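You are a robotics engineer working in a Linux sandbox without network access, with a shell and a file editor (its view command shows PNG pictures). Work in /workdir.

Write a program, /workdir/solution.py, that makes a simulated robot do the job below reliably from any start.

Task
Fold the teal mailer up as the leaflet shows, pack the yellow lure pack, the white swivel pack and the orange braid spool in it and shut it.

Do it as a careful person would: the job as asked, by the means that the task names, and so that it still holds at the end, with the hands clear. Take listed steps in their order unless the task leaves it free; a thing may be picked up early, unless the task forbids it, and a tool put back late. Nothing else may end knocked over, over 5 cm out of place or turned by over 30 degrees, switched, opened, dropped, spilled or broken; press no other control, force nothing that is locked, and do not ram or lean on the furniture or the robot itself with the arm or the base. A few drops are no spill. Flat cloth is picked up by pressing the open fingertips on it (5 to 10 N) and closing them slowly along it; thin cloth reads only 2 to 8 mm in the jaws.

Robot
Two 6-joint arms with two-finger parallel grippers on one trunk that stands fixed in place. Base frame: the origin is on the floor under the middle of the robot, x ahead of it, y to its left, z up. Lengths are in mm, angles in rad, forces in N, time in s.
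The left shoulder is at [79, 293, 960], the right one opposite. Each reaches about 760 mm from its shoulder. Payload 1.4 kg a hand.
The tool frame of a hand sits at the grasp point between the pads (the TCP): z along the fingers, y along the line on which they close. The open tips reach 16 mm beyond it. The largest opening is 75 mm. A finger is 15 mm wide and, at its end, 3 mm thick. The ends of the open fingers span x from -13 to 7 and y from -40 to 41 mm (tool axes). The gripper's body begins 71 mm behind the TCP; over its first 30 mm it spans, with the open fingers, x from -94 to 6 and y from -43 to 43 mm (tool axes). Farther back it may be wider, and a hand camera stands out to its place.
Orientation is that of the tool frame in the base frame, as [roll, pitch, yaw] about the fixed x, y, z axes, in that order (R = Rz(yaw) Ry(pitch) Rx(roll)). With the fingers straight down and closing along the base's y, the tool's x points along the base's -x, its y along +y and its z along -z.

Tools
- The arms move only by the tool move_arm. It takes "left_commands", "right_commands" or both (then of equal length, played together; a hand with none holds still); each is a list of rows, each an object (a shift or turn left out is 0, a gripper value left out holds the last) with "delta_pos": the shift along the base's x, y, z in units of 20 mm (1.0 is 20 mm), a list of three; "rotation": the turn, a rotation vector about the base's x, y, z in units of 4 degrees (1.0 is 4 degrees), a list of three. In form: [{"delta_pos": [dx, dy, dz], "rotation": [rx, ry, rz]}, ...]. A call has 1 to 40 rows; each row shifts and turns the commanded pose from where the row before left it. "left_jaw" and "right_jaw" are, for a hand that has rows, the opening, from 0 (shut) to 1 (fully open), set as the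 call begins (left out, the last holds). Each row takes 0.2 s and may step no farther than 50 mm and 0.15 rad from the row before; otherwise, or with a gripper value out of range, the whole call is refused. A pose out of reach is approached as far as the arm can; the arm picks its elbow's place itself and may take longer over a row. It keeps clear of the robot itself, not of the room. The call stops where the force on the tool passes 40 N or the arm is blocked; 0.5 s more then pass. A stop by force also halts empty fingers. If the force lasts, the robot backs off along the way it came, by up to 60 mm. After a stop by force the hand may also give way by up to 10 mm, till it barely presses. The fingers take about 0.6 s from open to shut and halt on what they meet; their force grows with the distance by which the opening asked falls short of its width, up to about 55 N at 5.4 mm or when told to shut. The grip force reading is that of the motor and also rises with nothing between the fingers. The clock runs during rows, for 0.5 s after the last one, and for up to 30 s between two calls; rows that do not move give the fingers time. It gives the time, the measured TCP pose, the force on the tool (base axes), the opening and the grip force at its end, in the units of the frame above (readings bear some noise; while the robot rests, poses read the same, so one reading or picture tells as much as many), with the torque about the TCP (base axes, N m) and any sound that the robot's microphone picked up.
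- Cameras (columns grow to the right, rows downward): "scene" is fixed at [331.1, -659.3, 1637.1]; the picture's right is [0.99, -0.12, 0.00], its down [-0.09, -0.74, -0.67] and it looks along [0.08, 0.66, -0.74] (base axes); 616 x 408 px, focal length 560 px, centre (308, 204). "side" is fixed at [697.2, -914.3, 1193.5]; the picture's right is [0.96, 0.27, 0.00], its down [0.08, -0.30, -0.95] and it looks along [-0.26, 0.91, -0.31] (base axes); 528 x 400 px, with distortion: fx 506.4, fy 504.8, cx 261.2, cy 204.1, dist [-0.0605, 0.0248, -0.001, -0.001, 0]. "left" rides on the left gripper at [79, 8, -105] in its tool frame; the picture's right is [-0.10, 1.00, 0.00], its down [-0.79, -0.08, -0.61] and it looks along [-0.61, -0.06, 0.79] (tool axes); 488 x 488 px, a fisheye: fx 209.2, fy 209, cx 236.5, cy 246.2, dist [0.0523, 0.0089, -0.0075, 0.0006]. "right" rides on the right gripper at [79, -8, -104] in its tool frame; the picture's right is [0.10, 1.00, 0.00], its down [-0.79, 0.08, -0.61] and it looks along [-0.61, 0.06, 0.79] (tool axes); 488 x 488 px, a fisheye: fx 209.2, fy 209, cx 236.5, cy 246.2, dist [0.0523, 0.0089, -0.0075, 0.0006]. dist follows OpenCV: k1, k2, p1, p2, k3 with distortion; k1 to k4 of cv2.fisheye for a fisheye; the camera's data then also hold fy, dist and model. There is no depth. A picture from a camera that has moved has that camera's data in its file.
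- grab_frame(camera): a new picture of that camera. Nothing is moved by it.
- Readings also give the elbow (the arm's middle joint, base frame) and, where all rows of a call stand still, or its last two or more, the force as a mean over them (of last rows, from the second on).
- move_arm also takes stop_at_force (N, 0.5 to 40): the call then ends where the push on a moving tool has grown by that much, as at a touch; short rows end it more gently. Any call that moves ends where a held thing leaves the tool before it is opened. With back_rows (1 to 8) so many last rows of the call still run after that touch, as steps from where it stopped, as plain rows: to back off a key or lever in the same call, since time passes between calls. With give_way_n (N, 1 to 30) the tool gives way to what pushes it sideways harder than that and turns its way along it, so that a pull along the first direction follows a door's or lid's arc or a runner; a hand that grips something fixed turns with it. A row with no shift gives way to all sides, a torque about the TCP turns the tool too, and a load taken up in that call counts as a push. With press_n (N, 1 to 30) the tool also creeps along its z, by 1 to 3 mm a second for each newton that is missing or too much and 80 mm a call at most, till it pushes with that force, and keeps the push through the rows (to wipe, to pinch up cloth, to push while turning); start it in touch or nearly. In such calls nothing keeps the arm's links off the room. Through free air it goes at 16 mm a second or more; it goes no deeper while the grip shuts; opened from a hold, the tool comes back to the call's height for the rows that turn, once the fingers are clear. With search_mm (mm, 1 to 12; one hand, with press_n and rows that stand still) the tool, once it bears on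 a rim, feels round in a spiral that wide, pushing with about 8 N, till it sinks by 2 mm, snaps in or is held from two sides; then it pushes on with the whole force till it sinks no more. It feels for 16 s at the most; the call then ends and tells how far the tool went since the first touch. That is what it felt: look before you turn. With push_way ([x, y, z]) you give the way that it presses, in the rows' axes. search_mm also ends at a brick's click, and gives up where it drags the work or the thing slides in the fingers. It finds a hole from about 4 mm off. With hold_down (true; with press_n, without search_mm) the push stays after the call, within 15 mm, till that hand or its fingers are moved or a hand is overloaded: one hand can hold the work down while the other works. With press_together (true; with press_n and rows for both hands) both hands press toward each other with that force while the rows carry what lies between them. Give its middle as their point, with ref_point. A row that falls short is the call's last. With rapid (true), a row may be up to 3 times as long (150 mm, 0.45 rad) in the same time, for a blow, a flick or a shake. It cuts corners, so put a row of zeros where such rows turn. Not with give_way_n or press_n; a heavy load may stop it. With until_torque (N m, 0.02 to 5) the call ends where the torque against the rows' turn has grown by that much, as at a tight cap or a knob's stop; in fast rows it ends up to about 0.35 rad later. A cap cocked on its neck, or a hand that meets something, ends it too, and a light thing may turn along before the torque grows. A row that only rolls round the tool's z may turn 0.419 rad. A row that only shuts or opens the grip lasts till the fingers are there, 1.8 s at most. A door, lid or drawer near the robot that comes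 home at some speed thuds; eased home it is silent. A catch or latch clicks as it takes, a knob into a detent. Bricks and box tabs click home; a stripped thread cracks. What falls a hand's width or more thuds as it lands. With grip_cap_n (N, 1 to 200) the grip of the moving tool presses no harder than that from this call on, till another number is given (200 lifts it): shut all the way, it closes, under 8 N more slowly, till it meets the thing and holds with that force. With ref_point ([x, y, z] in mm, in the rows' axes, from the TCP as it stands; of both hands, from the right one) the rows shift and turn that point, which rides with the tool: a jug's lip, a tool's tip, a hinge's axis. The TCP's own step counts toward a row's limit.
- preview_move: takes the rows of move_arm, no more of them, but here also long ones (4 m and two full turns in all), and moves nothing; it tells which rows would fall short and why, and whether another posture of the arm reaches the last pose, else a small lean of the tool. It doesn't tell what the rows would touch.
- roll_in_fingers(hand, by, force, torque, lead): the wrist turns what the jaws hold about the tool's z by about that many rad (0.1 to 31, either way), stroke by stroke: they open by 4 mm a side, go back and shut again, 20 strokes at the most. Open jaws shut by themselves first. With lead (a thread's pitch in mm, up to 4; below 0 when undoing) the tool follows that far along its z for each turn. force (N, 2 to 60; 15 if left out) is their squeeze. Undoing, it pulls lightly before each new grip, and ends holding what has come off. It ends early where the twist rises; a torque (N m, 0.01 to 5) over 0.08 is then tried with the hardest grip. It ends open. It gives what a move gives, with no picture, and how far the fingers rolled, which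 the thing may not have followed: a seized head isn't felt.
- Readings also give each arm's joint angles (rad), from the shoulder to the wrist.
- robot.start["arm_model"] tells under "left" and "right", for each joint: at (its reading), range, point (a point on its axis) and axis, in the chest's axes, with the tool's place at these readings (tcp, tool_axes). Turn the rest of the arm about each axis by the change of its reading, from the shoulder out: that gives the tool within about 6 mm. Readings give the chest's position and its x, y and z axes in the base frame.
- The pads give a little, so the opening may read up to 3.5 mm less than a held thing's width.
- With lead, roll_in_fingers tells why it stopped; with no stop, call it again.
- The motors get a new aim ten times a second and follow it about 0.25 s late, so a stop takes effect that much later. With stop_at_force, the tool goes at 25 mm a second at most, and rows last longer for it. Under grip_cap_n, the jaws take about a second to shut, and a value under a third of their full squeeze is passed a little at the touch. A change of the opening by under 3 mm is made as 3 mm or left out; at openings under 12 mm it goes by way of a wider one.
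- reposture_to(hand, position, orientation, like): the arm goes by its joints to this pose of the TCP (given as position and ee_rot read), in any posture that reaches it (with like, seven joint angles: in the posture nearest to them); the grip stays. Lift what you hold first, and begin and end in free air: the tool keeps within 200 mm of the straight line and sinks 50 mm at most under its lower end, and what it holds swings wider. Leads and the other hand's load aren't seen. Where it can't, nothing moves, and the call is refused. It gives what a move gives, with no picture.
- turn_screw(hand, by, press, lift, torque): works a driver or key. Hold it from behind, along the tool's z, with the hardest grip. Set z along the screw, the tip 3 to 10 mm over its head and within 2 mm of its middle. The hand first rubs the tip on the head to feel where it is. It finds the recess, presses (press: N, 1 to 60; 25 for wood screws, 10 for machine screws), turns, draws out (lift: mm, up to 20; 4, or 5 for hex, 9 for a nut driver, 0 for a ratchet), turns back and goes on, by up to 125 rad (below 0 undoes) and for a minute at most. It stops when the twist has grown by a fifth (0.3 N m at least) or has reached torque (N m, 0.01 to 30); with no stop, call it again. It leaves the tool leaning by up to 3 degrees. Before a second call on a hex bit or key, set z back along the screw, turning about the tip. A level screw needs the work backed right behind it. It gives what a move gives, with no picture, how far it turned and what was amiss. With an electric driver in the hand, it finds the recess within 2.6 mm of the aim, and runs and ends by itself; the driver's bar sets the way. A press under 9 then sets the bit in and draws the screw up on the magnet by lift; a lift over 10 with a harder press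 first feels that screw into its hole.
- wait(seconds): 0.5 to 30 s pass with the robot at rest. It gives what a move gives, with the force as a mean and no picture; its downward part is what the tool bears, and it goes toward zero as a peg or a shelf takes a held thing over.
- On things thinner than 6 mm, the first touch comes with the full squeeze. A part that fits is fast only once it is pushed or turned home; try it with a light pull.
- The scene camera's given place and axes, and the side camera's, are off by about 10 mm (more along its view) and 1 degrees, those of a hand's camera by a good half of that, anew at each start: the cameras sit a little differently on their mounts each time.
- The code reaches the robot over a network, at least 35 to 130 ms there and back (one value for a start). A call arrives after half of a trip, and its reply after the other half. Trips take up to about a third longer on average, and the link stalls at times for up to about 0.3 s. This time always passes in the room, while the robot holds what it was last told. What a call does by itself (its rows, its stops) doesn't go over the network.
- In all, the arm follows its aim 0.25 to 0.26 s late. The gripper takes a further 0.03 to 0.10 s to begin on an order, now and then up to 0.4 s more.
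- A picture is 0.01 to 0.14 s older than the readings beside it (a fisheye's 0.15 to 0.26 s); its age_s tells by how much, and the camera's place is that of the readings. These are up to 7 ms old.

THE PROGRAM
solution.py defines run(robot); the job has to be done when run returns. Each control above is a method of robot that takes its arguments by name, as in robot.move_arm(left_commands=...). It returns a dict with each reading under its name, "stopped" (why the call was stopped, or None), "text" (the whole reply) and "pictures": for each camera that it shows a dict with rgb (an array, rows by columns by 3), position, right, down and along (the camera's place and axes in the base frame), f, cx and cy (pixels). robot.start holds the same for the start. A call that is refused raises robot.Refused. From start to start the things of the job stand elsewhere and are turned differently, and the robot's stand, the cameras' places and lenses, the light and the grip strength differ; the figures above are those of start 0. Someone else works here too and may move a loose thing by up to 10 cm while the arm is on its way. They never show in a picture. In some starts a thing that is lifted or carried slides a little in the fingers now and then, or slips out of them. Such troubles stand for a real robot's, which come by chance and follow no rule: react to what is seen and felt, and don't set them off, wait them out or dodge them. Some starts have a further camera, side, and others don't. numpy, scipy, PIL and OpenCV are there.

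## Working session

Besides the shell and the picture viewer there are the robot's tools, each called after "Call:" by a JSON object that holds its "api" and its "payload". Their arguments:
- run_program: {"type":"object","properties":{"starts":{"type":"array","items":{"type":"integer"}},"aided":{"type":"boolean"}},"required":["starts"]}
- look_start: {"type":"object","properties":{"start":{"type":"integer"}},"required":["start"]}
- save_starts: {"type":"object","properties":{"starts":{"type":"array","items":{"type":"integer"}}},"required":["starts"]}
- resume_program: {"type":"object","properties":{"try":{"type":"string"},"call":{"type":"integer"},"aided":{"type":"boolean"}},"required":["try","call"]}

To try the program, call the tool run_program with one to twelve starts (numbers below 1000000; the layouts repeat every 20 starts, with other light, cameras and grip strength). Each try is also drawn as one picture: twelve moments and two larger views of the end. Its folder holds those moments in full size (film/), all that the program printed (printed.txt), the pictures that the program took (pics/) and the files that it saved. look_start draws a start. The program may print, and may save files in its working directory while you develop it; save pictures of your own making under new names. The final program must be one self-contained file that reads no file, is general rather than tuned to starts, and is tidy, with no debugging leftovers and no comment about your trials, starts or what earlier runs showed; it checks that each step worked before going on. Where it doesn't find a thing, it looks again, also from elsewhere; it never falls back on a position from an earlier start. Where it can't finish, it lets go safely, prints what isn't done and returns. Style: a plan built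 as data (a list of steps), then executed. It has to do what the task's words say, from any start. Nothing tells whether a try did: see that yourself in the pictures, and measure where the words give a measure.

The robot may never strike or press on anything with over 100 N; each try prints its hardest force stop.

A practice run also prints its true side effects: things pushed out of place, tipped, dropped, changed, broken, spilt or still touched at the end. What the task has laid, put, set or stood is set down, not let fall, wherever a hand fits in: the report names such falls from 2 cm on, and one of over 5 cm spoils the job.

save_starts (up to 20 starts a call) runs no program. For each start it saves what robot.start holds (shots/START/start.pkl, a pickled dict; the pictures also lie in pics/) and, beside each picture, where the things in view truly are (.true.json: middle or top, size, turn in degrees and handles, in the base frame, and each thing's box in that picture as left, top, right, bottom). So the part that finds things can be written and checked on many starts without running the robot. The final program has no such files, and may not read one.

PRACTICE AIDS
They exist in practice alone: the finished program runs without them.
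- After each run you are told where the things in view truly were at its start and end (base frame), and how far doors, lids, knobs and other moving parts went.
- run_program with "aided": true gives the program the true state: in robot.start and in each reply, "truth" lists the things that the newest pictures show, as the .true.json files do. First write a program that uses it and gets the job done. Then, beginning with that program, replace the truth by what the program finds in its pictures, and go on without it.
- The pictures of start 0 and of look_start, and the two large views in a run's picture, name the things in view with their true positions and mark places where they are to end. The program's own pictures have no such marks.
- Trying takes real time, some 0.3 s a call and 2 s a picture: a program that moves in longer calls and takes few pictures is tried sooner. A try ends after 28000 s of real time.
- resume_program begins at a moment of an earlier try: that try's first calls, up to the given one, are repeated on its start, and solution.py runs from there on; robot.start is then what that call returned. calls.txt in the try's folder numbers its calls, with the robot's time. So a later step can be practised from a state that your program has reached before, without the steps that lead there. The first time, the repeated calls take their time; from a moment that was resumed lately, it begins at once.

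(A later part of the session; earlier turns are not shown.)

```bash
cd /workdir && cat src/a_geom.py src/b_arm.py
```

```text
import re
from collections import namedtuple
from functools import partial
from itertools import product

import cv2
import numpy as np
from scipy.ndimage import map_coordinates
from scipy.optimize import least_squares
from scipy.sparse.csgraph import dijkstra
from scipy.spatial.distance import cdist
from scipy.spatial.transform import Rotation
from scipy.stats import qmc

HANDS = ("left", "right")
SIGN = {"left": 1, "right": -1}
OTHER = {"left": "right", "right": "left"}
X, Y, Z = np.eye(3)


class Trouble(Exception):
    """Something is not as a step needs it."""


# ---------------------------------------------------------------- geometry

def unit(v):
    v = np.asarray(v, float)
    return v / np.linalg.norm(v)


def skew(v):
    return np.array([[0, -v[2], v[1]], [v[2], 0, -v[0]], [-v[1], v[0], 0]], float)


def rotation(vector):
    angle = np.linalg.norm(vector)
    if angle < 1e-12:
        return np.eye(3)
    k = skew(vector) / angle
    return np.eye(3) + np.sin(angle) * k + (1 - np.cos(angle)) * k @ k


def turn(axis, degrees):
    return rotation(np.asarray(axis, float) * np.radians(degrees))


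def rotvec(matrix):
    return Rotation.from_matrix(matrix).as_rotvec()


def pose(axes=None, place=(0, 0, 0)):
    t = np.eye(4)
    if axes is not None:
        t[:3, :3] = axes
    t[:3, 3] = place
    return t


def small_pose(six):
    return pose(rotation(six[3:]), six[:3])


def inverse(t):
    return pose(t[:3, :3].T, -t[:3, :3].T @ t[:3, 3])


def apply(t, points):
    return np.asarray(points, float) @ t[:3, :3].T + t[:3, 3]


def about(point, axes):
    """The motion that turns by these axes about a point."""
    point = np.asarray(point, float)
    return pose(axes, point - axes @ point)


def gap(a, b):
    """Shift and turn from pose a to pose b, in the base's axes."""
    return np.r_[b[:3, 3] - a[:3, 3], rotvec(b[:3, :3] @ a[:3, :3].T)]


def between(a, b, share):
    step = gap(a, b) * share
    return pose(rotation(step[3:]) @ a[:3, :3], a[:3, 3] + step[:3])


def aim(along, camera_side):
    """Tool axes with the fingers along one way and the camera toward another."""
    z = unit(along)
    x = unit(np.asarray(camera_side, float) - z * np.dot(camera_side, z))
    return np.c_[x, np.cross(z, x), z]


def heading(degrees):
    return turn(Z, degrees)[:, 0]


def yaw_of(t):
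    return np.degrees(np.arctan2(t[1, 0], t[0, 0]))


def wrap(degrees):
    return (degrees + 180) % 360 - 180


# ---------------------------------------------------------------- pictures

class View:
    """A hand camera's picture with its fisheye lens and the place that it was taken from."""

    def __init__(self, data):
        self.rgb = np.asarray(data["rgb"])
        self.focal = np.array([data["f"], data["fy"]])
        self.centre = np.array([data["cx"], data["cy"]]) - 0.5
        self.dist = np.asarray(data["dist"], float)
        u, _, v = np.linalg.svd(np.c_[data["right"], data["down"], data["along"]])
        self.pose = pose(u @ v, data["position"])
        self.tip = self.joints = None
        colour = self.rgb.astype(np.float32)
        red, green, blue = cv2.split(colour)
        self.tealness = (green + blue - 2 * red) / (red + green + blue + 30)
        self.teal_level = green + blue - red
        self.teal = np.clip((self.tealness - 0.08) / 0.27, 0, 1)
        self.free = self.inside(np.dstack(np.indices(self.rgb.shape[:2])[::-1]))

    def pixels(self, points):
        """Pixels of points given in the camera's own frame."""
        x, y, z = np.moveaxis(np.asarray(points, float), -1, 0)
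        k = self.dist
        r = np.hypot(x, y) + 1e-9
        t = np.minimum(np.arctan2(r, z), 1.75)
        s = t * (1 + t**2 * (k[0] + t**2 * (k[1] + t**2 * (k[2] + t**2 * k[3])))) / r
        return np.stack([x * s, y * s], -1) * self.focal + self.centre

    def project(self, points, camera=None):
        return self.pixels(apply(inverse(self.pose if camera is None else camera), points))

    def inside(self, px, margin=3):
        h, w = self.rgb.shape[:2]
        ok = (px >= margin).all(-1) & (px[..., 0] < w - 1 - margin) & (px[..., 1] < h - 1 - margin)
        return ok & (np.linalg.norm(px - self.centre, axis=-1) < 1.16 * self.focal[0] - margin)

    def clear(self, px):
        """Whether pixels lie in the picture and are not hidden by the robot."""
        px = np.clip(np.round(px), 0, len(self.free) - 1).astype(int)
        return self.free[px[..., 1], px[..., 0]]

    def hide(self, centres, radii):
        """Note the pixels that these balls cover."""
        local = apply(inverse(self.pose), centres)
        far = np.linalg.norm(local, axis=1)
        covered = np.zeros(self.free.shape, np.uint8)
        for i in np.nonzero((far > radii + 30) & (local[:, 2] > 0))[0]:
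            size = 1.1 * self.focal[0] * np.arcsin(radii[i] / far[i]) + 4
            cv2.circle(covered, np.round(self.pixels(local[i])).astype(int), int(size), 1, -1)
        self.free &= covered == 0

    def from_above(self, image, low, high, height, cell):
        """The image laid onto a level plane, and where that plane is in view."""
        xs, ys = (np.arange(a, b, cell) for a, b in zip(low, high))
        grid = np.dstack([*np.meshgrid(xs, ys), np.full((len(ys), len(xs)), height)])
        px = self.project(grid).astype(np.float32)
        return cv2.remap(image, px[..., 0], px[..., 1], cv2.INTER_LINEAR), self.inside(px)


def sample(image, px):
    return map_coordinates(image, [px[..., 1], px[..., 0]], order=1, mode="nearest")
from a_geom import *
# ---------------------------------------------------------------- arms

JOINTS = [0, 1, 3, 4, 5, 6]
TIP = np.array([0.0, 0.0, 15.3])        # middle of the fingers' end, tool frame
OPENING = 75.0
GIVE = 0.15                             # rad that a hand may be turned to reach a place
STIFFNESS = np.array([80, 80, 80, 10, 10, 10.0])        # N m / rad
FRICTION = np.array([6, 2, 12, 11, 13, 13.5]) * 1e-3    # rad that a joint trails its aim
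FRICTION_PER_LOAD = np.array([0, 2.0, 0, 0, 0, 0]) * 1e-3
SAG = np.array([0, 0.7, 0.7, 3.7, 1.7, 0]) * 1e-3       # rad / N m, beyond the motors
HANG = np.array([0, 0, 0, 2.9, 2.0, 0]) * 1e-3          # rad of play that the load takes up
SLACK = np.array([2.7, 1.1, 0.2, 0.4, 1.5, 1.2]) * 1e-3  # rad of play that motion takes up
LINK_MASSES = (1.5, 1.0, 0.45, 0.4, 0.7)
# Slices of a finger: z and least x in the tip's frame, and its thickness there.
FINGER = ((0, -5.5, 2.5), (-12, -17, 5), (-25, -30, 8), (-40, -44, 13), (-55, -64, 19), (-70, -105, 25), (-86, -105, 25))
BALLS = np.array([*((x, y, -96, 12) for x in (-84, -58, -32, -6) for y in (-33, 0, 33)),
                  *((-44, 0, z, 32) for z in (-125, -150, -182)),
                  *((x, 0, -132, 12) for x in (10, 30, 50)), (86, 0, -129, 27)], float)
PLATFORM = np.eye(4), (-150, -400, 800), (160, 400, 890)
TABLE = 740.0                           # nominal height of the table top
TABLE_TOP = np.eye(4), (200, -900, 0), (1200, 900, TABLE)
LEAFLET = np.eye(4), (635, -400, 0), (1200, 900, 1010)


PARK = {"left": pose(aim(-Z, -X), (290, 430, 930)), "right": pose(aim(-Z, -X), (290, -330, 930))}
HUBS = [pose(turn(-Y, 35) @ aim(-Z, -X), (340, y, 990)) for y in (-120, 60, 240)]


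class Arm:
    """Kinematics of one arm: as its motors read, and as it truly stands."""

    def __init__(self, name, start):
        model = start["arm_model"][name]
        chest = np.array(start["chest position"])
        self.name = name
        self.home = np.array(model["at"])[JOINTS]
        self.limits = np.array(model["range"])[JOINTS]
        self.points = np.array(model["point"])[JOINTS] + chest
        self.axes = np.array([unit(model["axis"][j]) for j in JOINTS])
        self.skews = [skew(a) for a in self.axes]
        u, _, v = np.linalg.svd(np.array(model["tool_axes"]).T)
        self.tool = pose(u @ v, model["tcp"] + chest)
        self.lens = inverse(self.tool) @ View(start["pictures"][name]).pose
        self.offsets = np.zeros(6)
        self.mount = np.eye(4)
        self.stand = np.eye(4)
        self.read(start)
        self.wanted = self.q.copy()
        self.lean = np.zeros(6)
        self.trim = np.zeros(6)
        self.bend = np.zeros(6)
        self.burden = np.zeros((0, 4))      # balls that make up what the hand carries
        self.commanded = self.chain(self.home)[0]

    def read(self, reply):
        self.q = np.array(reply[self.name + "_joint angles"])[JOINTS]
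        self.width = reply[self.name + "_gripper_width"]
        self.force = np.array(reply[self.name + "_ft_force"])
        read = Rotation.from_euler("xyz", reply[self.name + "_ee_rot"]).as_matrix()
        self.reading = pose(read, reply[self.name + "_position"])

    def chain(self, q):
        """The tool's pose and the joints' points and axes at these angles."""
        r, t = np.eye(3), np.zeros(3)
        points, axes = np.empty((6, 3)), np.empty((6, 3))
        for j, (k, angle) in enumerate(zip(self.skews, q - self.home)):
            points[j], axes[j] = r @ self.points[j] + t, r @ self.axes[j]
            r = r @ (np.eye(3) + np.sin(angle) * k + (1 - np.cos(angle)) * k @ k)
            t = points[j] - r @ self.points[j]
        return pose(r, t) @ self.tool, points, axes

    def load(self, q):
        """Torque of the arm's own weight on each joint."""
        tool, p, axes = self.chain(q)
        centres = [(p[1] + p[2]) / 2, (p[2] + p[3]) / 2, (p[3] + p[4]) / 2, p[5],
                   apply(tool, [-44, 0, -95])]
        torque, moment, mass = np.zeros(6), np.zeros(3), 0.0
        for j in range(5, 0, -1):
            moment = moment + LINK_MASSES[j - 1] * centres[j - 1]
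            mass += LINK_MASSES[j - 1]
            lever = (moment - mass * p[j]) * 9.81e-3
            torque[j] = axes[j, 1] * lever[0] - axes[j, 0] * lever[1]
        return torque

    def droop(self, q, lean=0.0):
        load = self.load(q)
        return SAG * load + HANG * np.tanh(load / 0.1) - SLACK * lean

    def tip_at(self, angles):
        return self.stand @ self.chain(angles + self.offsets)[0] @ pose(place=TIP)

    def tip(self, q=None):
        """True pose of the fingers' end, now or with the motors at these angles."""
        return self.tip_at(self.q + self.droop(self.q, self.lean) - self.bend if q is None else q + self.droop(q))

    def camera(self, tip):
        return tip @ pose(place=-TIP) @ self.lens @ self.mount

    def balls(self, q, width):
        """Centres and radii of balls that make up the hand and the arm."""
        tool, points, axes = self.chain(q + self.offsets)
        tip = tool @ pose(place=TIP)
        fingers = [(x, side * (width + thick) / 2, z, thick / 2) for z, least, thick in FINGER
                   for x in np.linspace(least + thick / 2, 6 - thick / 2, 2 - int(z / 20)) for side in (1, -1)]
        hand = np.vstack([self.burden, fingers, BALLS])
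        wrist = apply(tip, (-44, 0, -182))
        motor = wrist + 58 * axes[4] * np.sign((points[4] - wrist) @ axes[4])
        links = np.vstack([np.linspace(a, b, n) for a, b, n in (
            (wrist, motor, 3), (points[4], points[3], 3), (points[3], points[2], 9))])
        return (apply(self.stand, np.vstack([apply(tip, hand[:, :3]), links])),
                np.r_[hand[:, 3], np.full(len(links), 36.0)])

    def jacobian(self, q):
        tool, points, axes = self.chain(q)
        tip = tool @ pose(place=TIP)
        return tip, np.vstack([np.cross(axes, tip[:3, 3] - points).T, axes.T])

    def solve(self, target, seed=None, margin=0.05, give=0.002):
        """Motor angles that truly put the fingers' end at the target, or None; at a joint's
        limit, the hand may be turned by `give` rad."""
        scale = np.array([200, 200, 200, 10, 10, 10.0])
        low, high = (self.limits + self.offsets[:, None] + [margin, -margin]).T
        low[2] = max(low[2], 0.4)
        q = np.clip((self.wanted if seed is None else seed) + self.offsets, low, high)
        target = inverse(self.stand) @ target

        def newton(jac, error):
            return np.linalg.solve(jac.T @ jac + 1e-5 * np.eye(6), jac.T @ error)

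        for _ in range(40):
            tip, jac = self.jacobian(q)
            error, jac = gap(tip, target), jac / scale[:, None]
            step = newton(jac, error / scale)
            step = newton(jac * np.where(step < 0, q > low, q < high), error / scale)
            if np.abs(step).max() < 1e-4:
                break
            q = np.clip(q + step * min(1, 0.5 / np.abs(step).max()), low, high)
        if np.linalg.norm(error[:3]) > 1 or np.linalg.norm(error[3:]) > give:
            return None
        return q - self.offsets - self.droop(q - self.offsets)

    def seed(self, target):
        """A plain elbow-up posture toward the target."""
        dx, dy = target[:2, 3] - self.points[0, :2]
        bearing = np.arctan2(dy, dx) * self.axes[0, 2]
        return np.array([bearing, 0.7, 1.4, 0.9, 1.57, 0.0])

    def reach(self, target, give=GIVE):
        for seed in (self.seed(target), self.wanted):
            q = self.solve(target, seed, 0.05, give)
            if q is not None:
                return q
        return None

    def order(self, q, push):
        """The pose to command so that the joints come to q and the tip pushes so."""
        self.lean = np.clip(self.lean + (q - self.wanted) / 1.5e-3, -1, 1)
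        self.trim = self.trim * np.exp(-np.abs(q - self.wanted) / 0.15)
        self.wanted = q
        drag = FRICTION + FRICTION_PER_LOAD * np.abs(self.load(q))
        torque = self.jacobian(q)[1][:3].T @ push / 1e3
        self.bend = SAG * torque
        aim_at = q + drag * self.lean + self.trim + torque / STIFFNESS + self.bend
        return self.chain(np.clip(aim_at, *(self.limits + [0.01, -0.01]).T))[0]


class Rig:
    """Both arms and the cameras, in terms of where the fingers' ends truly are."""

    def __init__(self, robot):
        self.robot = robot
        self.arms = {h: Arm(h, robot.start) for h in HANDS}
        self.push = {h: np.zeros(3) for h in HANDS}
        self.heard = ""
        self.blocks = []

    def update(self, reply):
        self.heard += str(reply.get("heard") or "")
        for arm in self.arms.values():
            arm.read(reply)

    def wait(self, seconds):
        self.update(self.robot.wait(seconds=seconds))

    def aim(self, hand):
        """The pose that the fingers' end is meant to have."""
        return self.arms[hand].tip(self.arms[hand].wanted)

    def look(self, hand):
        """A picture from a hand, once the arm has come to rest."""
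        self.wait(0.7)
        view, arm = View(self.robot.grab_frame(camera=hand)["pictures"][hand]), self.arms[hand]
        view.tip, view.joints = arm.tip(), arm.q + arm.droop(arm.q, arm.lean)
        view.pose = arm.camera(view.tip)
        for arm in self.arms.values():
            view.hide(*(part[len(arm.burden):] for part in arm.balls(arm.q, arm.width)))
        return view

    def play(self, paths, jaws=None, **options):
        """Send one row for each joint waypoint."""
        count = max(len(p) for p in paths.values())
        paths = {h: list(p) + [p[-1]] * (count - len(p)) for h, p in paths.items()}
        steps, waypoint_of_row = {h: [] for h in paths}, []
        for i in range(count):
            goals = {h: self.arms[h].order(p[i], self.push[h]) for h, p in paths.items()}
            gaps = {h: gap(self.arms[h].commanded, goals[h]) for h in paths}
            parts = max(int(max(np.linalg.norm(g[:3]) / 48, np.linalg.norm(g[3:]) / 0.145)) + 1
                        for g in gaps.values())
            waypoint_of_row += [i] * parts
            for h in paths:
                steps[h] += [gaps[h] / parts] * parts
                self.arms[h].commanded = goals[h]
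        for first in range(0, len(waypoint_of_row), 40):
            call = dict(options)
            for h in paths:
                call[h + "_commands"] = [
                    {"delta_pos": (s[:3] / 20).tolist(), "rotation": (s[3:] / np.radians(4)).tolist()}
                    for s in steps[h][first:first + 40]]
            for h, width in (jaws or {}).items():
                call[h + "_jaw"] = float(np.clip(width / OPENING, 0, 1))
            reply = self.robot.move_arm(**call)
            self.update(reply)
            stop = reply["stopped"]
            if not stop and "out of reach" not in reply["text"]:
                continue
            for h in HANDS if stop else paths:
                self.arms[h].commanded = self.arms[h].reading
            for h in HANDS:
                if stop and h not in paths:
                    self.hold(h, rows=2)
            row = re.search(r"row (\d+)", stop or "")
            if row and "left the tool" in stop and not any(len(self.arms[h].burden) for h in paths):
                done = waypoint_of_row[min(first + int(row[1]), len(waypoint_of_row)) - 1]
                return self.play({h: p[done:] for h, p in paths.items()}, **options)
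            for h in paths:
                arm = self.arms[h]
                arm.wanted, arm.lean = arm.q.copy(), np.zeros(6)
                arm.bend, self.push[h] = np.zeros(6), np.zeros(3)
            raise Trouble(f"the arm was stopped: {stop or 'out of reach'}")

    def line(self, hand, targets, step=8.0, swing=0.06):
        """Joint waypoints along straight lines through the targets."""
        arm = self.arms[hand]
        q, path = arm.wanted, []
        here = arm.tip(q)
        for target in targets:
            g = gap(here, target)
            count = int(max(np.linalg.norm(g[:3]) / step, np.linalg.norm(g[3:]) / swing)) + 1
            for i in range(1, count + 1):
                q = arm.solve(between(here, target, i / count), q, 0.03, GIVE)
                if q is None:
                    raise Trouble(f"the {hand} hand cannot reach {target[:3, 3].round()}")
                path.append(q)
            here = target
        return path

    def slide(self, hand, *targets, step=8.0, swing=0.06, jaw=None, **options):
        jaws = None if jaw is None else {hand: jaw}
        self.play({hand: self.line(hand, targets, step, swing)}, jaws, **options)

    def swing(self, hand, start, end, step=35.0):
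        """Joint waypoints on a straight line in joint space."""
        arm = self.arms[hand]
        far = np.linalg.norm(gap(arm.tip(start), arm.tip(end))[:3])
        count = int(max(far / step, np.linalg.norm(end - start) * 3.4 / step * 2.5)) + 2
        return list(np.linspace(start, end, count + 1)[1:])

    def clearance(self, hand, postures, width, blocks=None):
        """For each posture, how far the arm stays from the other arm and from some or all known things."""
        other = self.arms[OTHER[hand]]
        balls = [self.arms[hand].balls(q, width) for q in postures]
        centres, radii = np.array([c for c, _ in balls]), balls[0][1]
        theirs, their_radii = other.balls(other.q, other.width)
        nearest = (cdist(centres.reshape(-1, 3), theirs) - their_radii).min(1).reshape(len(balls), -1)
        for frame, low, high in (PLATFORM, LEAFLET, *([TABLE_TOP, *self.blocks] if blocks is None else blocks)):
            local = apply(inverse(frame), centres)
            nearest = np.minimum(nearest, np.linalg.norm(local - np.clip(local, low, high), axis=-1))
        return (nearest - radii).min(1)

    def route(self, hand, goal, width):
        """The shortest way to a posture, over a few turning points, that keeps clear of things."""
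        arm = self.arms[hand]
        ends = [arm.wanted, goal]
        tips = [arm.tip(q) for q in ends]
        room = self.clearance(hand, ends, width)
        stops = list(ends)

        def cost(a, b):
            path = self.swing(hand, a, b, 12)
            places = np.array([arm.chain(q)[0][:3, 3] for q in [*ends, *path]])
            needed = np.minimum((room + 0.2 * cdist(places[2:], places[:2])).min(1) - 2, 20)
            return len(path) + 200 * np.maximum(needed - self.clearance(hand, path, width), 0).max()

        if cost(*ends) > len(self.swing(hand, *ends, 12)):
            for q, tip in zip(ends, tips):
                out = SIGN[hand] * Y
                for shift in (-60 * tip[:3, 2], 70 * Z, 140 * Z, 50 * Z - 90 * X, 50 * Z + 100 * out):
                    stops.append(arm.solve(pose(place=shift) @ tip, q))
            stops += [arm.reach(p) for p in (PARK[hand], *HUBS)]
            stops = [q for q in stops if q is not None]
        costs = np.zeros((len(stops), len(stops)))
        for i, j in zip(*np.triu_indices(len(stops), 1)):
            costs[i, j] = cost(stops[i], stops[j])
        before = dijkstra(costs, directed=False, indices=1, return_predecessors=True)[1]
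        path, here = [], 0
        while here != 1:
            path += self.swing(hand, stops[here], stops[before[here]])
            here = before[here]
        return path

    def travel(self, hand, goal, jaw=None):
        """Move through free air, by the joints."""
        arm = self.arms[hand]
        q = arm.reach(goal) if goal.ndim == 2 else goal
        if q is None:
            raise Trouble(f"the {hand} hand cannot reach {goal[:3, 3].round()}")
        if np.abs(q - arm.wanted).max() < 1e-3 and (jaw is None or abs(jaw - arm.width) < 3):
            return
        path = self.route(hand, q, arm.width if jaw is None else jaw)
        self.play({hand: path}, None if jaw is None else {hand: jaw})

    def hold(self, *hands, rows=1, jaws=None, **options):
        self.play({h: [self.arms[h].wanted] * rows for h in hands}, jaws, **options)

    def miss(self, hand):
        """How far the fingers' end is from where it is wanted."""
        arm = self.arms[hand]
        return gap(arm.tip(arm.wanted + arm.bend), arm.tip(arm.q))[:3]

    def settle(self, hand, within=0.8, tries=5, most=0.012):
        """Nudge the joints, by so many rad at most, until they stand where they are wanted."""
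        arm = self.arms[hand]
        for _ in range(tries):
            error = arm.wanted + arm.bend - arm.q
            if np.linalg.norm(self.miss(hand)) < within and np.abs(error).max() < 0.01:
                break
            lever = np.linalg.norm(arm.jacobian(arm.q)[1][:3], axis=0)
            off = np.abs(error) * lever > within / 2
            behind = off & (error * arm.lean > 0.5 * np.abs(error))
            arm.trim = np.clip(arm.trim + np.where(behind, error, 0), -most, most)
            past = off & ~behind
            arm.trim = np.where(past, 0.5 * arm.trim, arm.trim)
            arm.lean = np.where(past, 0.85 * np.sign(error), arm.lean)
            self.hold(hand)
        return self.miss(hand)

    def insist(self, hand, way, most, within=0.7, tries=8):
        """Push harder along a way, up to a force, until the fingers' end is as far as wanted."""
        arm = self.arms[hand]
        levers = arm.jacobian(arm.q)[1][:3].T @ way
        stiffness = 1e3 / (levers**2 / STIFFNESS).sum()
        for _ in range(tries):
            short, spare = -self.miss(hand) @ way, most - self.push[hand] @ way
            if short < within or spare < 0.05:
                break
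            self.push[hand] = self.push[hand] + way * min(stiffness * short + 0.15, spare)
            self.hold(hand)
        return -self.miss(hand) @ way
```

```bash
cd /workdir && cat src/c_shape.py src/c_blank.py src/d_calib.py
```

```text
from b_arm import *
# ---------------------------------------------------------------- fitting shapes to pictures

Slab = namedtuple("Slab", "outline parent hinge axis heights", defaults=(None, None, None, (-1.45, 1.45)))
Fit = namedtuple("Fit", "pose angles share count")


class Shape:
    """Convex slabs of one colour, hinged to each other; cut sides may be of another colour."""

    def __init__(self, slabs, cut_sides, spacing, bleed):
        self.slabs, self.names = slabs, list(slabs)
        self.bleed = bleed          # pixels by which the coloured area looks too small
        most = max(len(s.outline) for s in slabs.values()) + 2
        self.planes = np.tile([0, 0, 1, 1e5], (len(slabs), most, 1))
        self.coloured = np.ones((len(slabs), most), bool)
        self.moves = np.eye(len(slabs), dtype=bool)        # [slab, hinge]: the hinge moves the slab
        points, ways, owners = [], [], []
        for k, slab in enumerate(slabs.values()):
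            if slab.parent:
                self.moves[k] |= self.moves[self.names.index(slab.parent)]
            corners = np.array(slab.outline, float)
            self.planes[k, :2] = (0, 0, -1, -slab.heights[0]), (0, 0, 1, slab.heights[1])
            for i, (a, b) in enumerate(zip(corners, np.roll(corners, -1, 0)), 2):
                along = unit(b - a)
                out = along[::-1] * [1, -1]
                out *= np.sign(out @ (a - corners.mean(0)))
                self.planes[k, i] = *out, 0, out @ a
                self.coloured[k, i] = not cut_sides or any(
                    cv2.pointPolygonTest(np.float32(s.outline), tuple((a + b + out) / 2), False) > 0
                    for s in slabs.values())
                count = max(round(np.linalg.norm(b - a) / spacing), 1)
                for p in a + (b - a) * (np.arange(count)[:, None] + 0.5) / count:
                    points += [(*p, z) for z in slab.heights]
                    ways += [(*along, 0)] * 2
                    owners += [k] * 2
        self.points, self.ways, self.owners = np.array(points), np.array(ways), np.array(owners)

    def frames(self, angles):
        """Where each slab lies in the shape's frame, given the hinges' angles in degrees."""
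        frames = {}
        for name, slab in self.slabs.items():
            frames[name] = np.eye(4) if slab.parent is None else frames[slab.parent] @ about(
                (*slab.hinge, 0), turn(slab.axis, angles.get(name, 0.0)))
        return frames

    def blocks(self, place, angles):
        """The slabs as blocks: frame, least and greatest corner."""
        return [(place @ frame, (*np.min(s.outline, 0), s.heights[0]), (*np.max(s.outline, 0), s.heights[1]))
                for s, frame in zip(self.slabs.values(), self.frames(angles).values())]

    def cast(self, frames, rays):
        """For rays from the frames' origin: how far they get, and whether they meet the colour."""
        normals = np.einsum("kij,kmj->mki", frames[:, :3, :3], self.planes[..., :3])
        offsets = np.float32(self.planes[..., 3].T + (normals * frames[:, :3, 3]).sum(-1))[..., None]
        slopes = np.float32(normals) @ np.float32(rays.T) + np.float32(1e-9)
        enter = np.where(slopes < 0, offsets / slopes, -np.inf)
        near, far = enter.max(0), np.where(slopes > 0, offsets / slopes, np.inf).min(0)
        near[(near > far) | (near < 0)] = np.inf
        first, each = near.argmin(0), np.arange(len(rays))
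        return near[first, each], np.isfinite(near[first, each]) & self.coloured[first, enter[:, first, each].argmax(0)]

    def borders(self, view, place, angles, among=None):
        """Edge points where the colour ends as seen in the view: their numbers and outward ways."""
        frames = inverse(view.pose) @ place @ np.array(list(self.frames(angles).values()))
        index = np.nonzero(np.ones(len(self.owners)) if among is None else among[self.owners])[0]
        points = self.placed(frames, index)
        across = np.cross(points, np.einsum("nij,nj->ni", frames[self.owners[index], :3, :3], self.ways[index]))
        across *= (np.linalg.norm(points, axis=1) / (np.linalg.norm(across, axis=1) + 1e-9) / view.focal[0])[:, None]
        keep = np.nonzero(view.clear(view.pixels(points)))[0]
        (a, here), (b, there) = (self.cast(frames, points[keep] + s * across[keep]) for s in (-0.2, 0.2))
        across[keep[there]] *= -1
        keep = keep[(here != there) & (np.minimum(a, b) > 0.985)]
        here, there = (self.cast(frames, points[keep] + s * across[keep])[1] for s in (-1.3, 1.3))
        keep = keep[here & ~there]
        return index[keep], across[keep]

    def placed(self, frames, index):
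        own = frames[self.owners[index]]
        return np.einsum("nij,nj->ni", own[:, :3, :3], self.points[index]) + own[:, :3, 3]

    def drops(self, view, image, place, angles, reach, among=None):
        """For each border point: how the colour drops along a short line across the border."""
        index, outward = self.borders(view, place, angles, among)
        points = self.placed(inverse(view.pose) @ place @ np.array(list(self.frames(angles).values())), index)
        px = view.pixels(points)
        normal = view.pixels(points + outward) - px
        normal = (normal / np.linalg.norm(normal, axis=1, keepdims=True))[:, None]
        shifts = np.linspace(-reach, reach, 2 * int(min(2 * reach, max(reach, 8))) + 1)
        line = px[:, None] + normal * shifts[:, None]
        drop = (sample(image, line - 1.2 * normal) - sample(image, line + 1.2 * normal)) * view.clear(line)
        return index, px, normal[:, 0], shifts, drop

    def support(self, view, image, place, angles, reach, among=None):
        """How many border points the picture bears out, less those that it does not."""
        *_, shifts, drop = self.drops(view, image, place, angles, reach, among)
        found = np.clip(drop / 0.5, 0, 1) * (1 - 0.4 * (shifts / reach) ** 2)
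        return (found.max(1) - 0.4).sum()

    def fit(self, view, image, place, angles, spread, slack, reaches=(12, 6, 3, 2), among=None):
        """Move the shape, by about `spread` (mm and rad, own axes), and its hinges, by about
        `slack` (degrees), onto the borders that the picture shows."""
        prior = np.r_[spread, list(slack.values())]
        x = np.zeros(len(prior))

        def state(x):
            return place @ small_pose(x[:6]), {**angles, **{n: angles[n] + d for n, d in zip(slack, x[6:])}}

        def pixels(x, index):
            here, turned = state(x)
            return view.pixels(self.placed(inverse(view.pose) @ here @ np.array(list(self.frames(turned).values())), index))

        for reach in reaches:
            index, px, normal, shifts, drop = self.drops(view, image, *state(x), reach, among)
            if (drop.max(1, initial=0) > 0.25).sum() < 6:
                return Fit(place, angles, 0.0, 0)
            best = (np.minimum(drop, 0.6) * (1 - 0.5 * np.abs(shifts) / reach) + 0.1 * drop).argmax(1)
            peak = np.maximum(drop - 0.5 * drop[np.arange(len(best)), best][:, None], 0)
            peak *= np.abs(shifts - shifts[best][:, None]) < 2.6
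            ok = drop[np.arange(len(best)), best] > 0.25
            index, normal = index[ok], normal[ok]
            misses = (peak[ok] * shifts).sum(1) / peak[ok].sum(1) + self.bleed
            slopes = np.array([((pixels(x + 1e-3 * e * prior, index) - px[ok]) * normal).sum(1) / 1e-3
                               for e in np.eye(len(x))]).T
            step, scale = np.zeros(len(x)), max(0.7, reach / 5)
            for widen in (4, 3, 2, 1.5, 1, 1, 1):
                weights = 1 / (1 + ((misses - slopes @ step) / (scale * widen)) ** 2) ** 1.5 / (2.5 * scale) ** 2
                known = (slopes.T * weights) @ slopes + np.eye(len(x))
                step = np.linalg.solve(known, slopes.T @ (weights * misses) - x / prior)
            x = x + step * prior
        good = (np.abs(misses - slopes @ step) < 1.5).sum()
        return Fit(*state(x), good / len(ok), good)

    def scan(self, view, image, place, angles, names, choices):
        """The support for each angle that some hinges, turning alike, might have."""
        among = self.moves[:, self.names.index(names[0])]
        return np.array([self.support(view, image, place, {**angles, **dict.fromkeys(names, a)}, 3, among)
                         for a in choices])

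    def search(self, view, image, place, angles, far, cell, turns, among=None):
        """Places on the table, the best first, where the shape's borders match the picture."""
        index, outward = self.borders(view, place, angles, among)
        points = self.placed(inverse(view.pose) @ place @ np.array(list(self.frames(angles).values())), index)
        outward *= 0.8 * cell / np.linalg.norm(outward, axis=1, keepdims=True)
        pairs = apply(view.pose, [points - outward, points + outward])[:, ::1 + len(index) // 150]
        steps = np.arange(-far, far + 1, cell)
        shifts = np.array([(x, y, 0) for x in steps for y in steps])
        found = []
        for yaw in turns:
            turned = about(place[:3, 3], turn(Z, yaw))
            px = view.project(apply(turned, pairs) + shifts[:, None, None])
            inner, outer = np.moveaxis(sample(image, px), 1, 0)
            scores = ((inner * (1.3 - outer) - 0.3) * view.clear(px).all(1)).sum(1)
            scores -= 0.1 * np.linalg.norm(shifts, axis=1) / cell
            found += [(scores[i], pose(place=shifts[i]) @ turned @ place) for i in np.argsort(-scores)[:2]]
        return [place for _, place in sorted(found, key=lambda f: -f[0])]
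from c_shape import *
# ---------------------------------------------------------------- the mailer
# Mailer frame: origin in the middle of the floor panel, at the card's mid-plane;
# u toward the lid, v to the left, z up. Outlines are those of the flat blank.

CARD = 2.9
FRONT, SIDE, WALL = 54.0, 93.2, 58.0
EAR, WING = 89.8, 82.0
LID_START, LID_END = 112.0, 216.0


def mirrored(half):
    return half + [(u, -v) for u, v in half[::-1]]


def make_panels():
    panels = {
        "floor": Slab(mirrored([(-FRONT, SIDE), (FRONT, SIDE)])),
        "front": Slab(mirrored([(-LID_START, EAR), (-FRONT, EAR)]), "floor", (-FRONT, 0), Y),
        "back": Slab(mirrored([(FRONT, EAR), (LID_START, EAR)]), "floor", (FRONT, 0), -Y),
        "lid": Slab(mirrored([(LID_START, WING), (LID_END, WING)]), "back", (LID_START, 0), -Y),
        "tuck": Slab(mirrored([(LID_END, 77), (252, 77), (263, 72), (267.5, 61)]), "lid", (LID_END, 0), -Y),
    }
    ear = [(57, EAR), (57.5, 137), (60, 140), (94.5, 140), (108, 116), (109.5, EAR)]
    sides = {
        "front ear": ("front", EAR, [(-u, v) for u, v in ear]),
        "back ear": ("back", EAR, ear),
        "outer": ("floor", SIDE, [(-55.3, SIDE), (-55.3, 151.3), (55.3, 151.3), (55.3, SIDE)]),
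        "rim": ("outer", 151.3, [(-51, 151.3), (-50.8, 158), (50.8, 158), (51, 151.3)]),
        "inner": ("rim", 158, [(-50.8, 158), (-48.7, 214.5), (48.7, 214.5), (50.8, 158)]),
        "wing": ("lid", WING, [(114, WING), (115, 90), (119, 99), (126, 108), (134, 116),
                               (145, 123.7), (158, 130.7), (192, 130.7), (208.7, WING)]),
    }
    for side, sign in SIGN.items():
        for name, (parent, v, outline) in sides.items():
            parent = f"{side} {parent}" if parent in sides else parent
            panels[f"{side} {name}"] = Slab([(a, sign * b) for a, b in outline], parent, (0, sign * v), sign * X)
    return panels


PANELS = make_panels()
MAILER = Shape(PANELS, cut_sides=True, spacing=5.0, bleed=0.35)


def station(x, y, yaw=0.0):
    return pose(turn(Z, yaw), (x, y, TABLE + CARD / 2))


def blank_mask(cell, size, yaw=0.0):
    """The flat blank as a square image about its origin."""
    mask = np.zeros((size, size), np.uint8)
    for outline, *_ in PANELS.values():
        corners = np.array(outline) @ turn(Z, yaw)[:2, :2].T / cell + size // 2
        cv2.fillPoly(mask, [np.round(corners * 16).astype(np.int32)], 1, shift=4)
    return mask


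def blank_edges():
    """Points along the flat blank's outline and their outward normals."""
    mask = blank_mask(0.5, 1200)
    points, normals = [], []
    for outline, *_ in PANELS.values():
        corners = np.array(outline, float)
        for a, b in zip(corners, np.roll(corners, -1, 0)):
            length = np.linalg.norm(b - a)
            along = (b - a) / length
            for p in a + np.arange(3, length - 2, 4)[:, None] * along:
                for n in (along[::-1] * [1, -1], along[::-1] * [-1, 1]):
                    col, row = np.round((p + np.arange(2, 10)[:, None] * n) / 0.5 + 600).astype(int).T
                    on_tab = abs(p[1]) > 210 and 17 < abs(p[0]) < 41
                    on_notch = p[0] < -110 and abs(p[1]) < 13
                    if not (mask[row, col].any() or on_tab or on_notch):
                        points.append([*p, CARD / 2])
                        normals.append([*n, 0])
    return np.array(points), np.array(normals)


BLANK_POINTS, BLANK_NORMALS = blank_edges()
TABLE_AREA = (100, -350), (800, 600)


def find_blank(view):
    """Rough pose of the flat blank and the share of it that was seen."""
    cell, size = 5.0, 113
    low, high = np.subtract(TABLE_AREA[0], 280), np.add(TABLE_AREA[1], 280)
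    teal, seen = view.from_above(view.tealness, low, high, TABLE + CARD, cell)
    votes = np.where(teal > 0.22, 1.0, np.where(teal < -0.12, -1.0, 0.0)).astype(np.float32) * seen
    best = (0.0, None)
    for yaw in range(-180, 180, 4):
        mask = blank_mask(cell, size, yaw)
        kernel = 2.0 * mask - cv2.dilate(mask, np.ones((7, 7), np.uint8))
        scores = cv2.matchTemplate(votes, kernel.astype(np.float32), cv2.TM_CCORR)
        _, score, _, at = cv2.minMaxLoc(scores)
        if score / mask.sum() > best[0]:
            place = low + (np.array(at) + size // 2) * cell
            best = score / mask.sum(), pose(turn(Z, yaw), [*place, TABLE + CARD / 2])
    return best[1], best[0]


def edge_normals(view, camera, points, outward):
    """Pixels of outline points, and the outline's outward direction there."""
    px = view.project(points, camera)
    along = view.project(points + np.cross(Z, outward), camera) - px
    normal = along[:, ::-1] * [1, -1] / (np.linalg.norm(along, axis=1, keepdims=True) + 1e-9)
    sign = np.sign(((view.project(points + outward, camera) - px) * normal).sum(1))
    return px, normal * sign[:, None]


def fit_blank(view, camera, reaches=(24, 12, 6, 3, 2)):
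    """The camera's pose in the flat blank's frame, from the outline; None if it is not found."""
    for reach in reaches:
        px, normal = edge_normals(view, camera, BLANK_POINTS, BLANK_NORMALS)
        shifts = np.arange(-reach, reach + 0.01, 0.25 if reach < 5 else 1.0)
        line = px[:, None] + normal[:, None] * shifts[:, None]
        out = normal[:, None]
        rise = sample(view.teal_level, line - out) - sample(view.teal_level, line + out)
        rise *= (sample(view.tealness, line - 2 * out) > 0.15) & view.inside(line)
        rise *= sample(view.tealness, line + 2.5 * out) < -0.08
        ok = rise.max(1) > 25
        if ok.sum() < 90:
            return None
        peak = np.maximum(rise[ok] - 0.7 * rise[ok].max(1, keepdims=True), 0)
        peak *= np.abs(shifts - shifts[rise[ok].argmax(1)][:, None]) < 2
        found = px[ok] + normal[ok] * ((peak * shifts).sum(1) / peak.sum(1))[:, None]

        def misses(x):
            moved = view.project(BLANK_POINTS[ok], camera @ small_pose(x))
            return ((moved - found) * normal[ok]).sum(1)

        fit = least_squares(misses, np.zeros(6), loss="cauchy", f_scale=max(0.4, reach / 6),
                            x_scale=[1, 1, 1, 0.01, 0.01, 0.01])
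        camera = camera @ small_pose(fit.x)
    good = np.abs(fit.fun) < 0.8
    return camera if good.sum() > 90 and good.mean() > 0.75 else None


def finger_tips(views):
    """Pixels of the two open fingertips, from pictures with changing backgrounds."""
    stack = np.array([v.rgb for v in views], np.float32)
    colour = stack.max(-1) - stack.min(-1)
    ground = np.sort(colour + 0.5 * stack.mean(-1), axis=0)[len(views) // 2:].mean(0)
    tips = []
    for guess in views[0].project(apply(views[0].tip, TIP_MARKS)):
        x0, y0 = np.round(guess).astype(int) - [22, 22]
        patch = cv2.resize(ground[y0:y0 + 56, x0:x0 + 45], None, fx=4, fy=4, interpolation=cv2.INTER_CUBIC)
        dark = patch < (np.percentile(patch, 3) + np.percentile(patch, 60)) / 2
        count, labels, stats, _ = cv2.connectedComponentsWithStats(dark.astype(np.uint8))
        rows, cols = np.nonzero(labels == 1 + stats[1:, cv2.CC_STAT_AREA].argmax())
        end = rows < rows.min() + 12
        tips.append((np.array([cols[end].mean(), rows[end].mean()]) - 1.5) / 4 + [x0, y0])
    return np.array(tips)


TIP_MARKS = np.array([[6.5, -38.5, -3.6], [6.5, 38.5, -3.6]])
from c_blank import *
# ---------------------------------------------------------------- calibration

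OVERVIEWS = [pose(aim(-Z, -X), p) for p in ((390, 150, 900), (350, 0, 900), (350, 300, 900))]
SURVEY_PICTURES = 16
# How far joint zeros, the camera's mount and the arm's stand are apt to be off.
ARM_SPREAD = np.array([0.01] * 3 + [0.03, 0.03, 0.08] + [7] * 3 + [0.008] * 3 + [4] * 3 + [0.01] * 3)
POSE_NOISE = np.array([0.5] * 3 + [0.0018] * 3)
HAND_CORNERS = np.array([[0, 40, 0], [0, -40, 0], [-110, 60, -80], [-110, -60, -80], [95, 0, -120]])


def survey_postures(arm, blank, view):
    """Postures over the blank that see it well and together pin down every unknown."""
    low, high = np.array([[-50, -130, 80, -50, -45, -100], [130, 150, 130, 15, 45, 100]], float)
    if arm.name == "right":
        low[1], high[1] = -200, 40
    found = []
    for *shift, outward, sideways, roll in low + (high - low) * qmc.Halton(6, scramble=False).random(300):
        place = blank[:3, 3] + shift
        dx, dy = place[:2] - arm.points[0, :2]
        target = pose(turn(Z, np.degrees(np.arctan2(dy, dx))) @ turn(Y, outward) @ turn(X, sideways)
                      @ turn(Z, roll) @ aim(-Z, -X), place)
        px = view.project(apply(blank, BLANK_POINTS), arm.camera(target))
        corners = apply(target, HAND_CORNERS)
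        if ((view.inside(px) & (px[:, 1] < 270)).mean() < 0.6 or corners[:, 2].min() < TABLE + 55
                or corners[:, 0].min() < 210 or corners[:, 0].max() > 610):
            continue
        q = arm.solve(target, arm.seed(target), 0.15)
        if q is not None and q[2] < 2.2:
            tip, jac = arm.jacobian(q)
            rigid = np.block([[np.eye(3), -skew(tip[:3, 3] - arm.points[0])], [np.zeros((3, 3)), np.eye(3)]])
            rows = np.hstack([jac, np.kron(np.eye(2), tip[:3, :3]), rigid]) * ARM_SPREAD / POSE_NOISE[:, None]
            found.append((q, rows.T @ rows))
    known, chosen = np.eye(len(ARM_SPREAD)), []
    for _ in range(min(SURVEY_PICTURES, len(found))):
        q, gain = found.pop(int(np.argmax([np.linalg.slogdet(known + g)[1] for _, g in found])))
        known += gain
        chosen.append(q)
    tour = [arm.wanted]
    while chosen:
        tour.append(chosen.pop(int(np.argmin([np.linalg.norm(q - tour[-1]) for q in chosen]))))
    return tour[1:]


def survey(rig, hand, blank):
    """Pictures of the flat blank from postures that exercise every joint."""
    arm, views = rig.arms[hand], []
    for q in survey_postures(arm, blank, rig.look(hand)):
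        path = rig.swing(hand, arm.wanted, q)
        if min(apply(arm.tip(w), HAND_CORNERS)[:, 2].min() for w in path) > TABLE + 45:
            rig.play({hand: path}, {hand: OPENING})
            views.append(rig.look(hand))
    rig.travel(hand, PARK[hand])
    return views


def sight_blank(view):
    rough, share = find_blank(view)
    return fit_blank(view, inverse(rough) @ view.pose) if share > 0.3 else None


def solve_calibration(rig, views, cameras, blank):
    """Learn the arms' unknowns; returns the blank's pose and each picture's miss in mm."""
    sights = {h: [(v.joints, cameras[v]) for v in views[h] if cameras[v] is not None] for h in HANDS}
    if min(len(s) for s in sights.values()) < 4:
        return blank, None
    tips = {h: finger_tips(views[h]) for h in HANDS}

    def pose_misses(hand, x, frame):
        arm = rig.arms[hand]
        arm.offsets, arm.mount = x[:6], small_pose(x[6:12])
        arm.stand = pose(place=x[12:15]) @ about(arm.points[0], rotation(x[15:]))
        back = inverse(arm.camera(np.eye(4)))
        return np.array([gap(arm.tip_at(q), frame @ camera @ back) for q, camera in sights[hand]])

    def unpack(x):
        frame = pose(place=[x[36], x[37], 0]) @ blank @ pose(turn(Z, x[38]))
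        return frame, {h: pose_misses(h, x[18 * i:18 * i + 18], frame) for i, h in enumerate(HANDS)}

    def misses(scaled):
        found = unpack(scaled * spread)[1]
        parts = [scaled]
        for h, arm in rig.arms.items():
            parts.append((found[h] / POSE_NOISE * weights[h][:, None]).ravel())
            parts.append((views[h][0].project(TIP_MARKS, arm.camera(np.eye(4))) - tips[h]).ravel() / 0.3)
        return np.concatenate(parts)

    spread = np.r_[ARM_SPREAD, ARM_SPREAD, 50, 50, 10]
    scaled = np.zeros(len(spread))
    weights = {h: np.ones(len(sights[h])) for h in HANDS}
    for _ in range(6):
        now = misses(scaled)
        slopes = np.array([(misses(scaled + 1e-4 * e) - now) / 1e-4 for e in np.eye(len(scaled))])
        scaled = scaled - np.linalg.lstsq(slopes.T, now, rcond=None)[0]
        frame, found = unpack(scaled * spread)
        weights = {h: 1 / np.sqrt(1 + ((f / POSE_NOISE) ** 2).mean(1) / 6) for h, f in found.items()}
    return frame, {h: np.linalg.norm(f[:, :3], axis=1) for h, f in found.items()}


def calibrate(rig):
    """Find the blank and use it as a target to learn how arms and cameras truly stand."""
    rig.travel("right", PARK["right"], OPENING)
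    for overview in OVERVIEWS * 2:
        rig.travel("left", overview, OPENING)
        blank, share = find_blank(rig.look("left"))
        if share < 0.5:
            continue
        views = {h: survey(rig, h, blank) for h in HANDS}
        cameras = {view: sight_blank(view) for h in HANDS for view in views[h]}
        blank, _ = solve_calibration(rig, views, cameras, blank)
        cameras = {view: fit_blank(view, inverse(blank) @ arm.camera(arm.tip_at(view.joints)))
                   for h, arm in rig.arms.items() for view in views[h]}
        blank, errors = solve_calibration(rig, views, cameras, blank)
        print(blank[:3, 3].round(1), round(yaw_of(blank), 2), errors and {h: (len(e), float(e.mean().round(2)), float(e.max().round(2))) for h, e in errors.items()})  # dev
        if errors and all((e < 3.0).sum() >= 10 for e in errors.values()):
            return blank
    raise Trouble("the flat mailer was not found")
```

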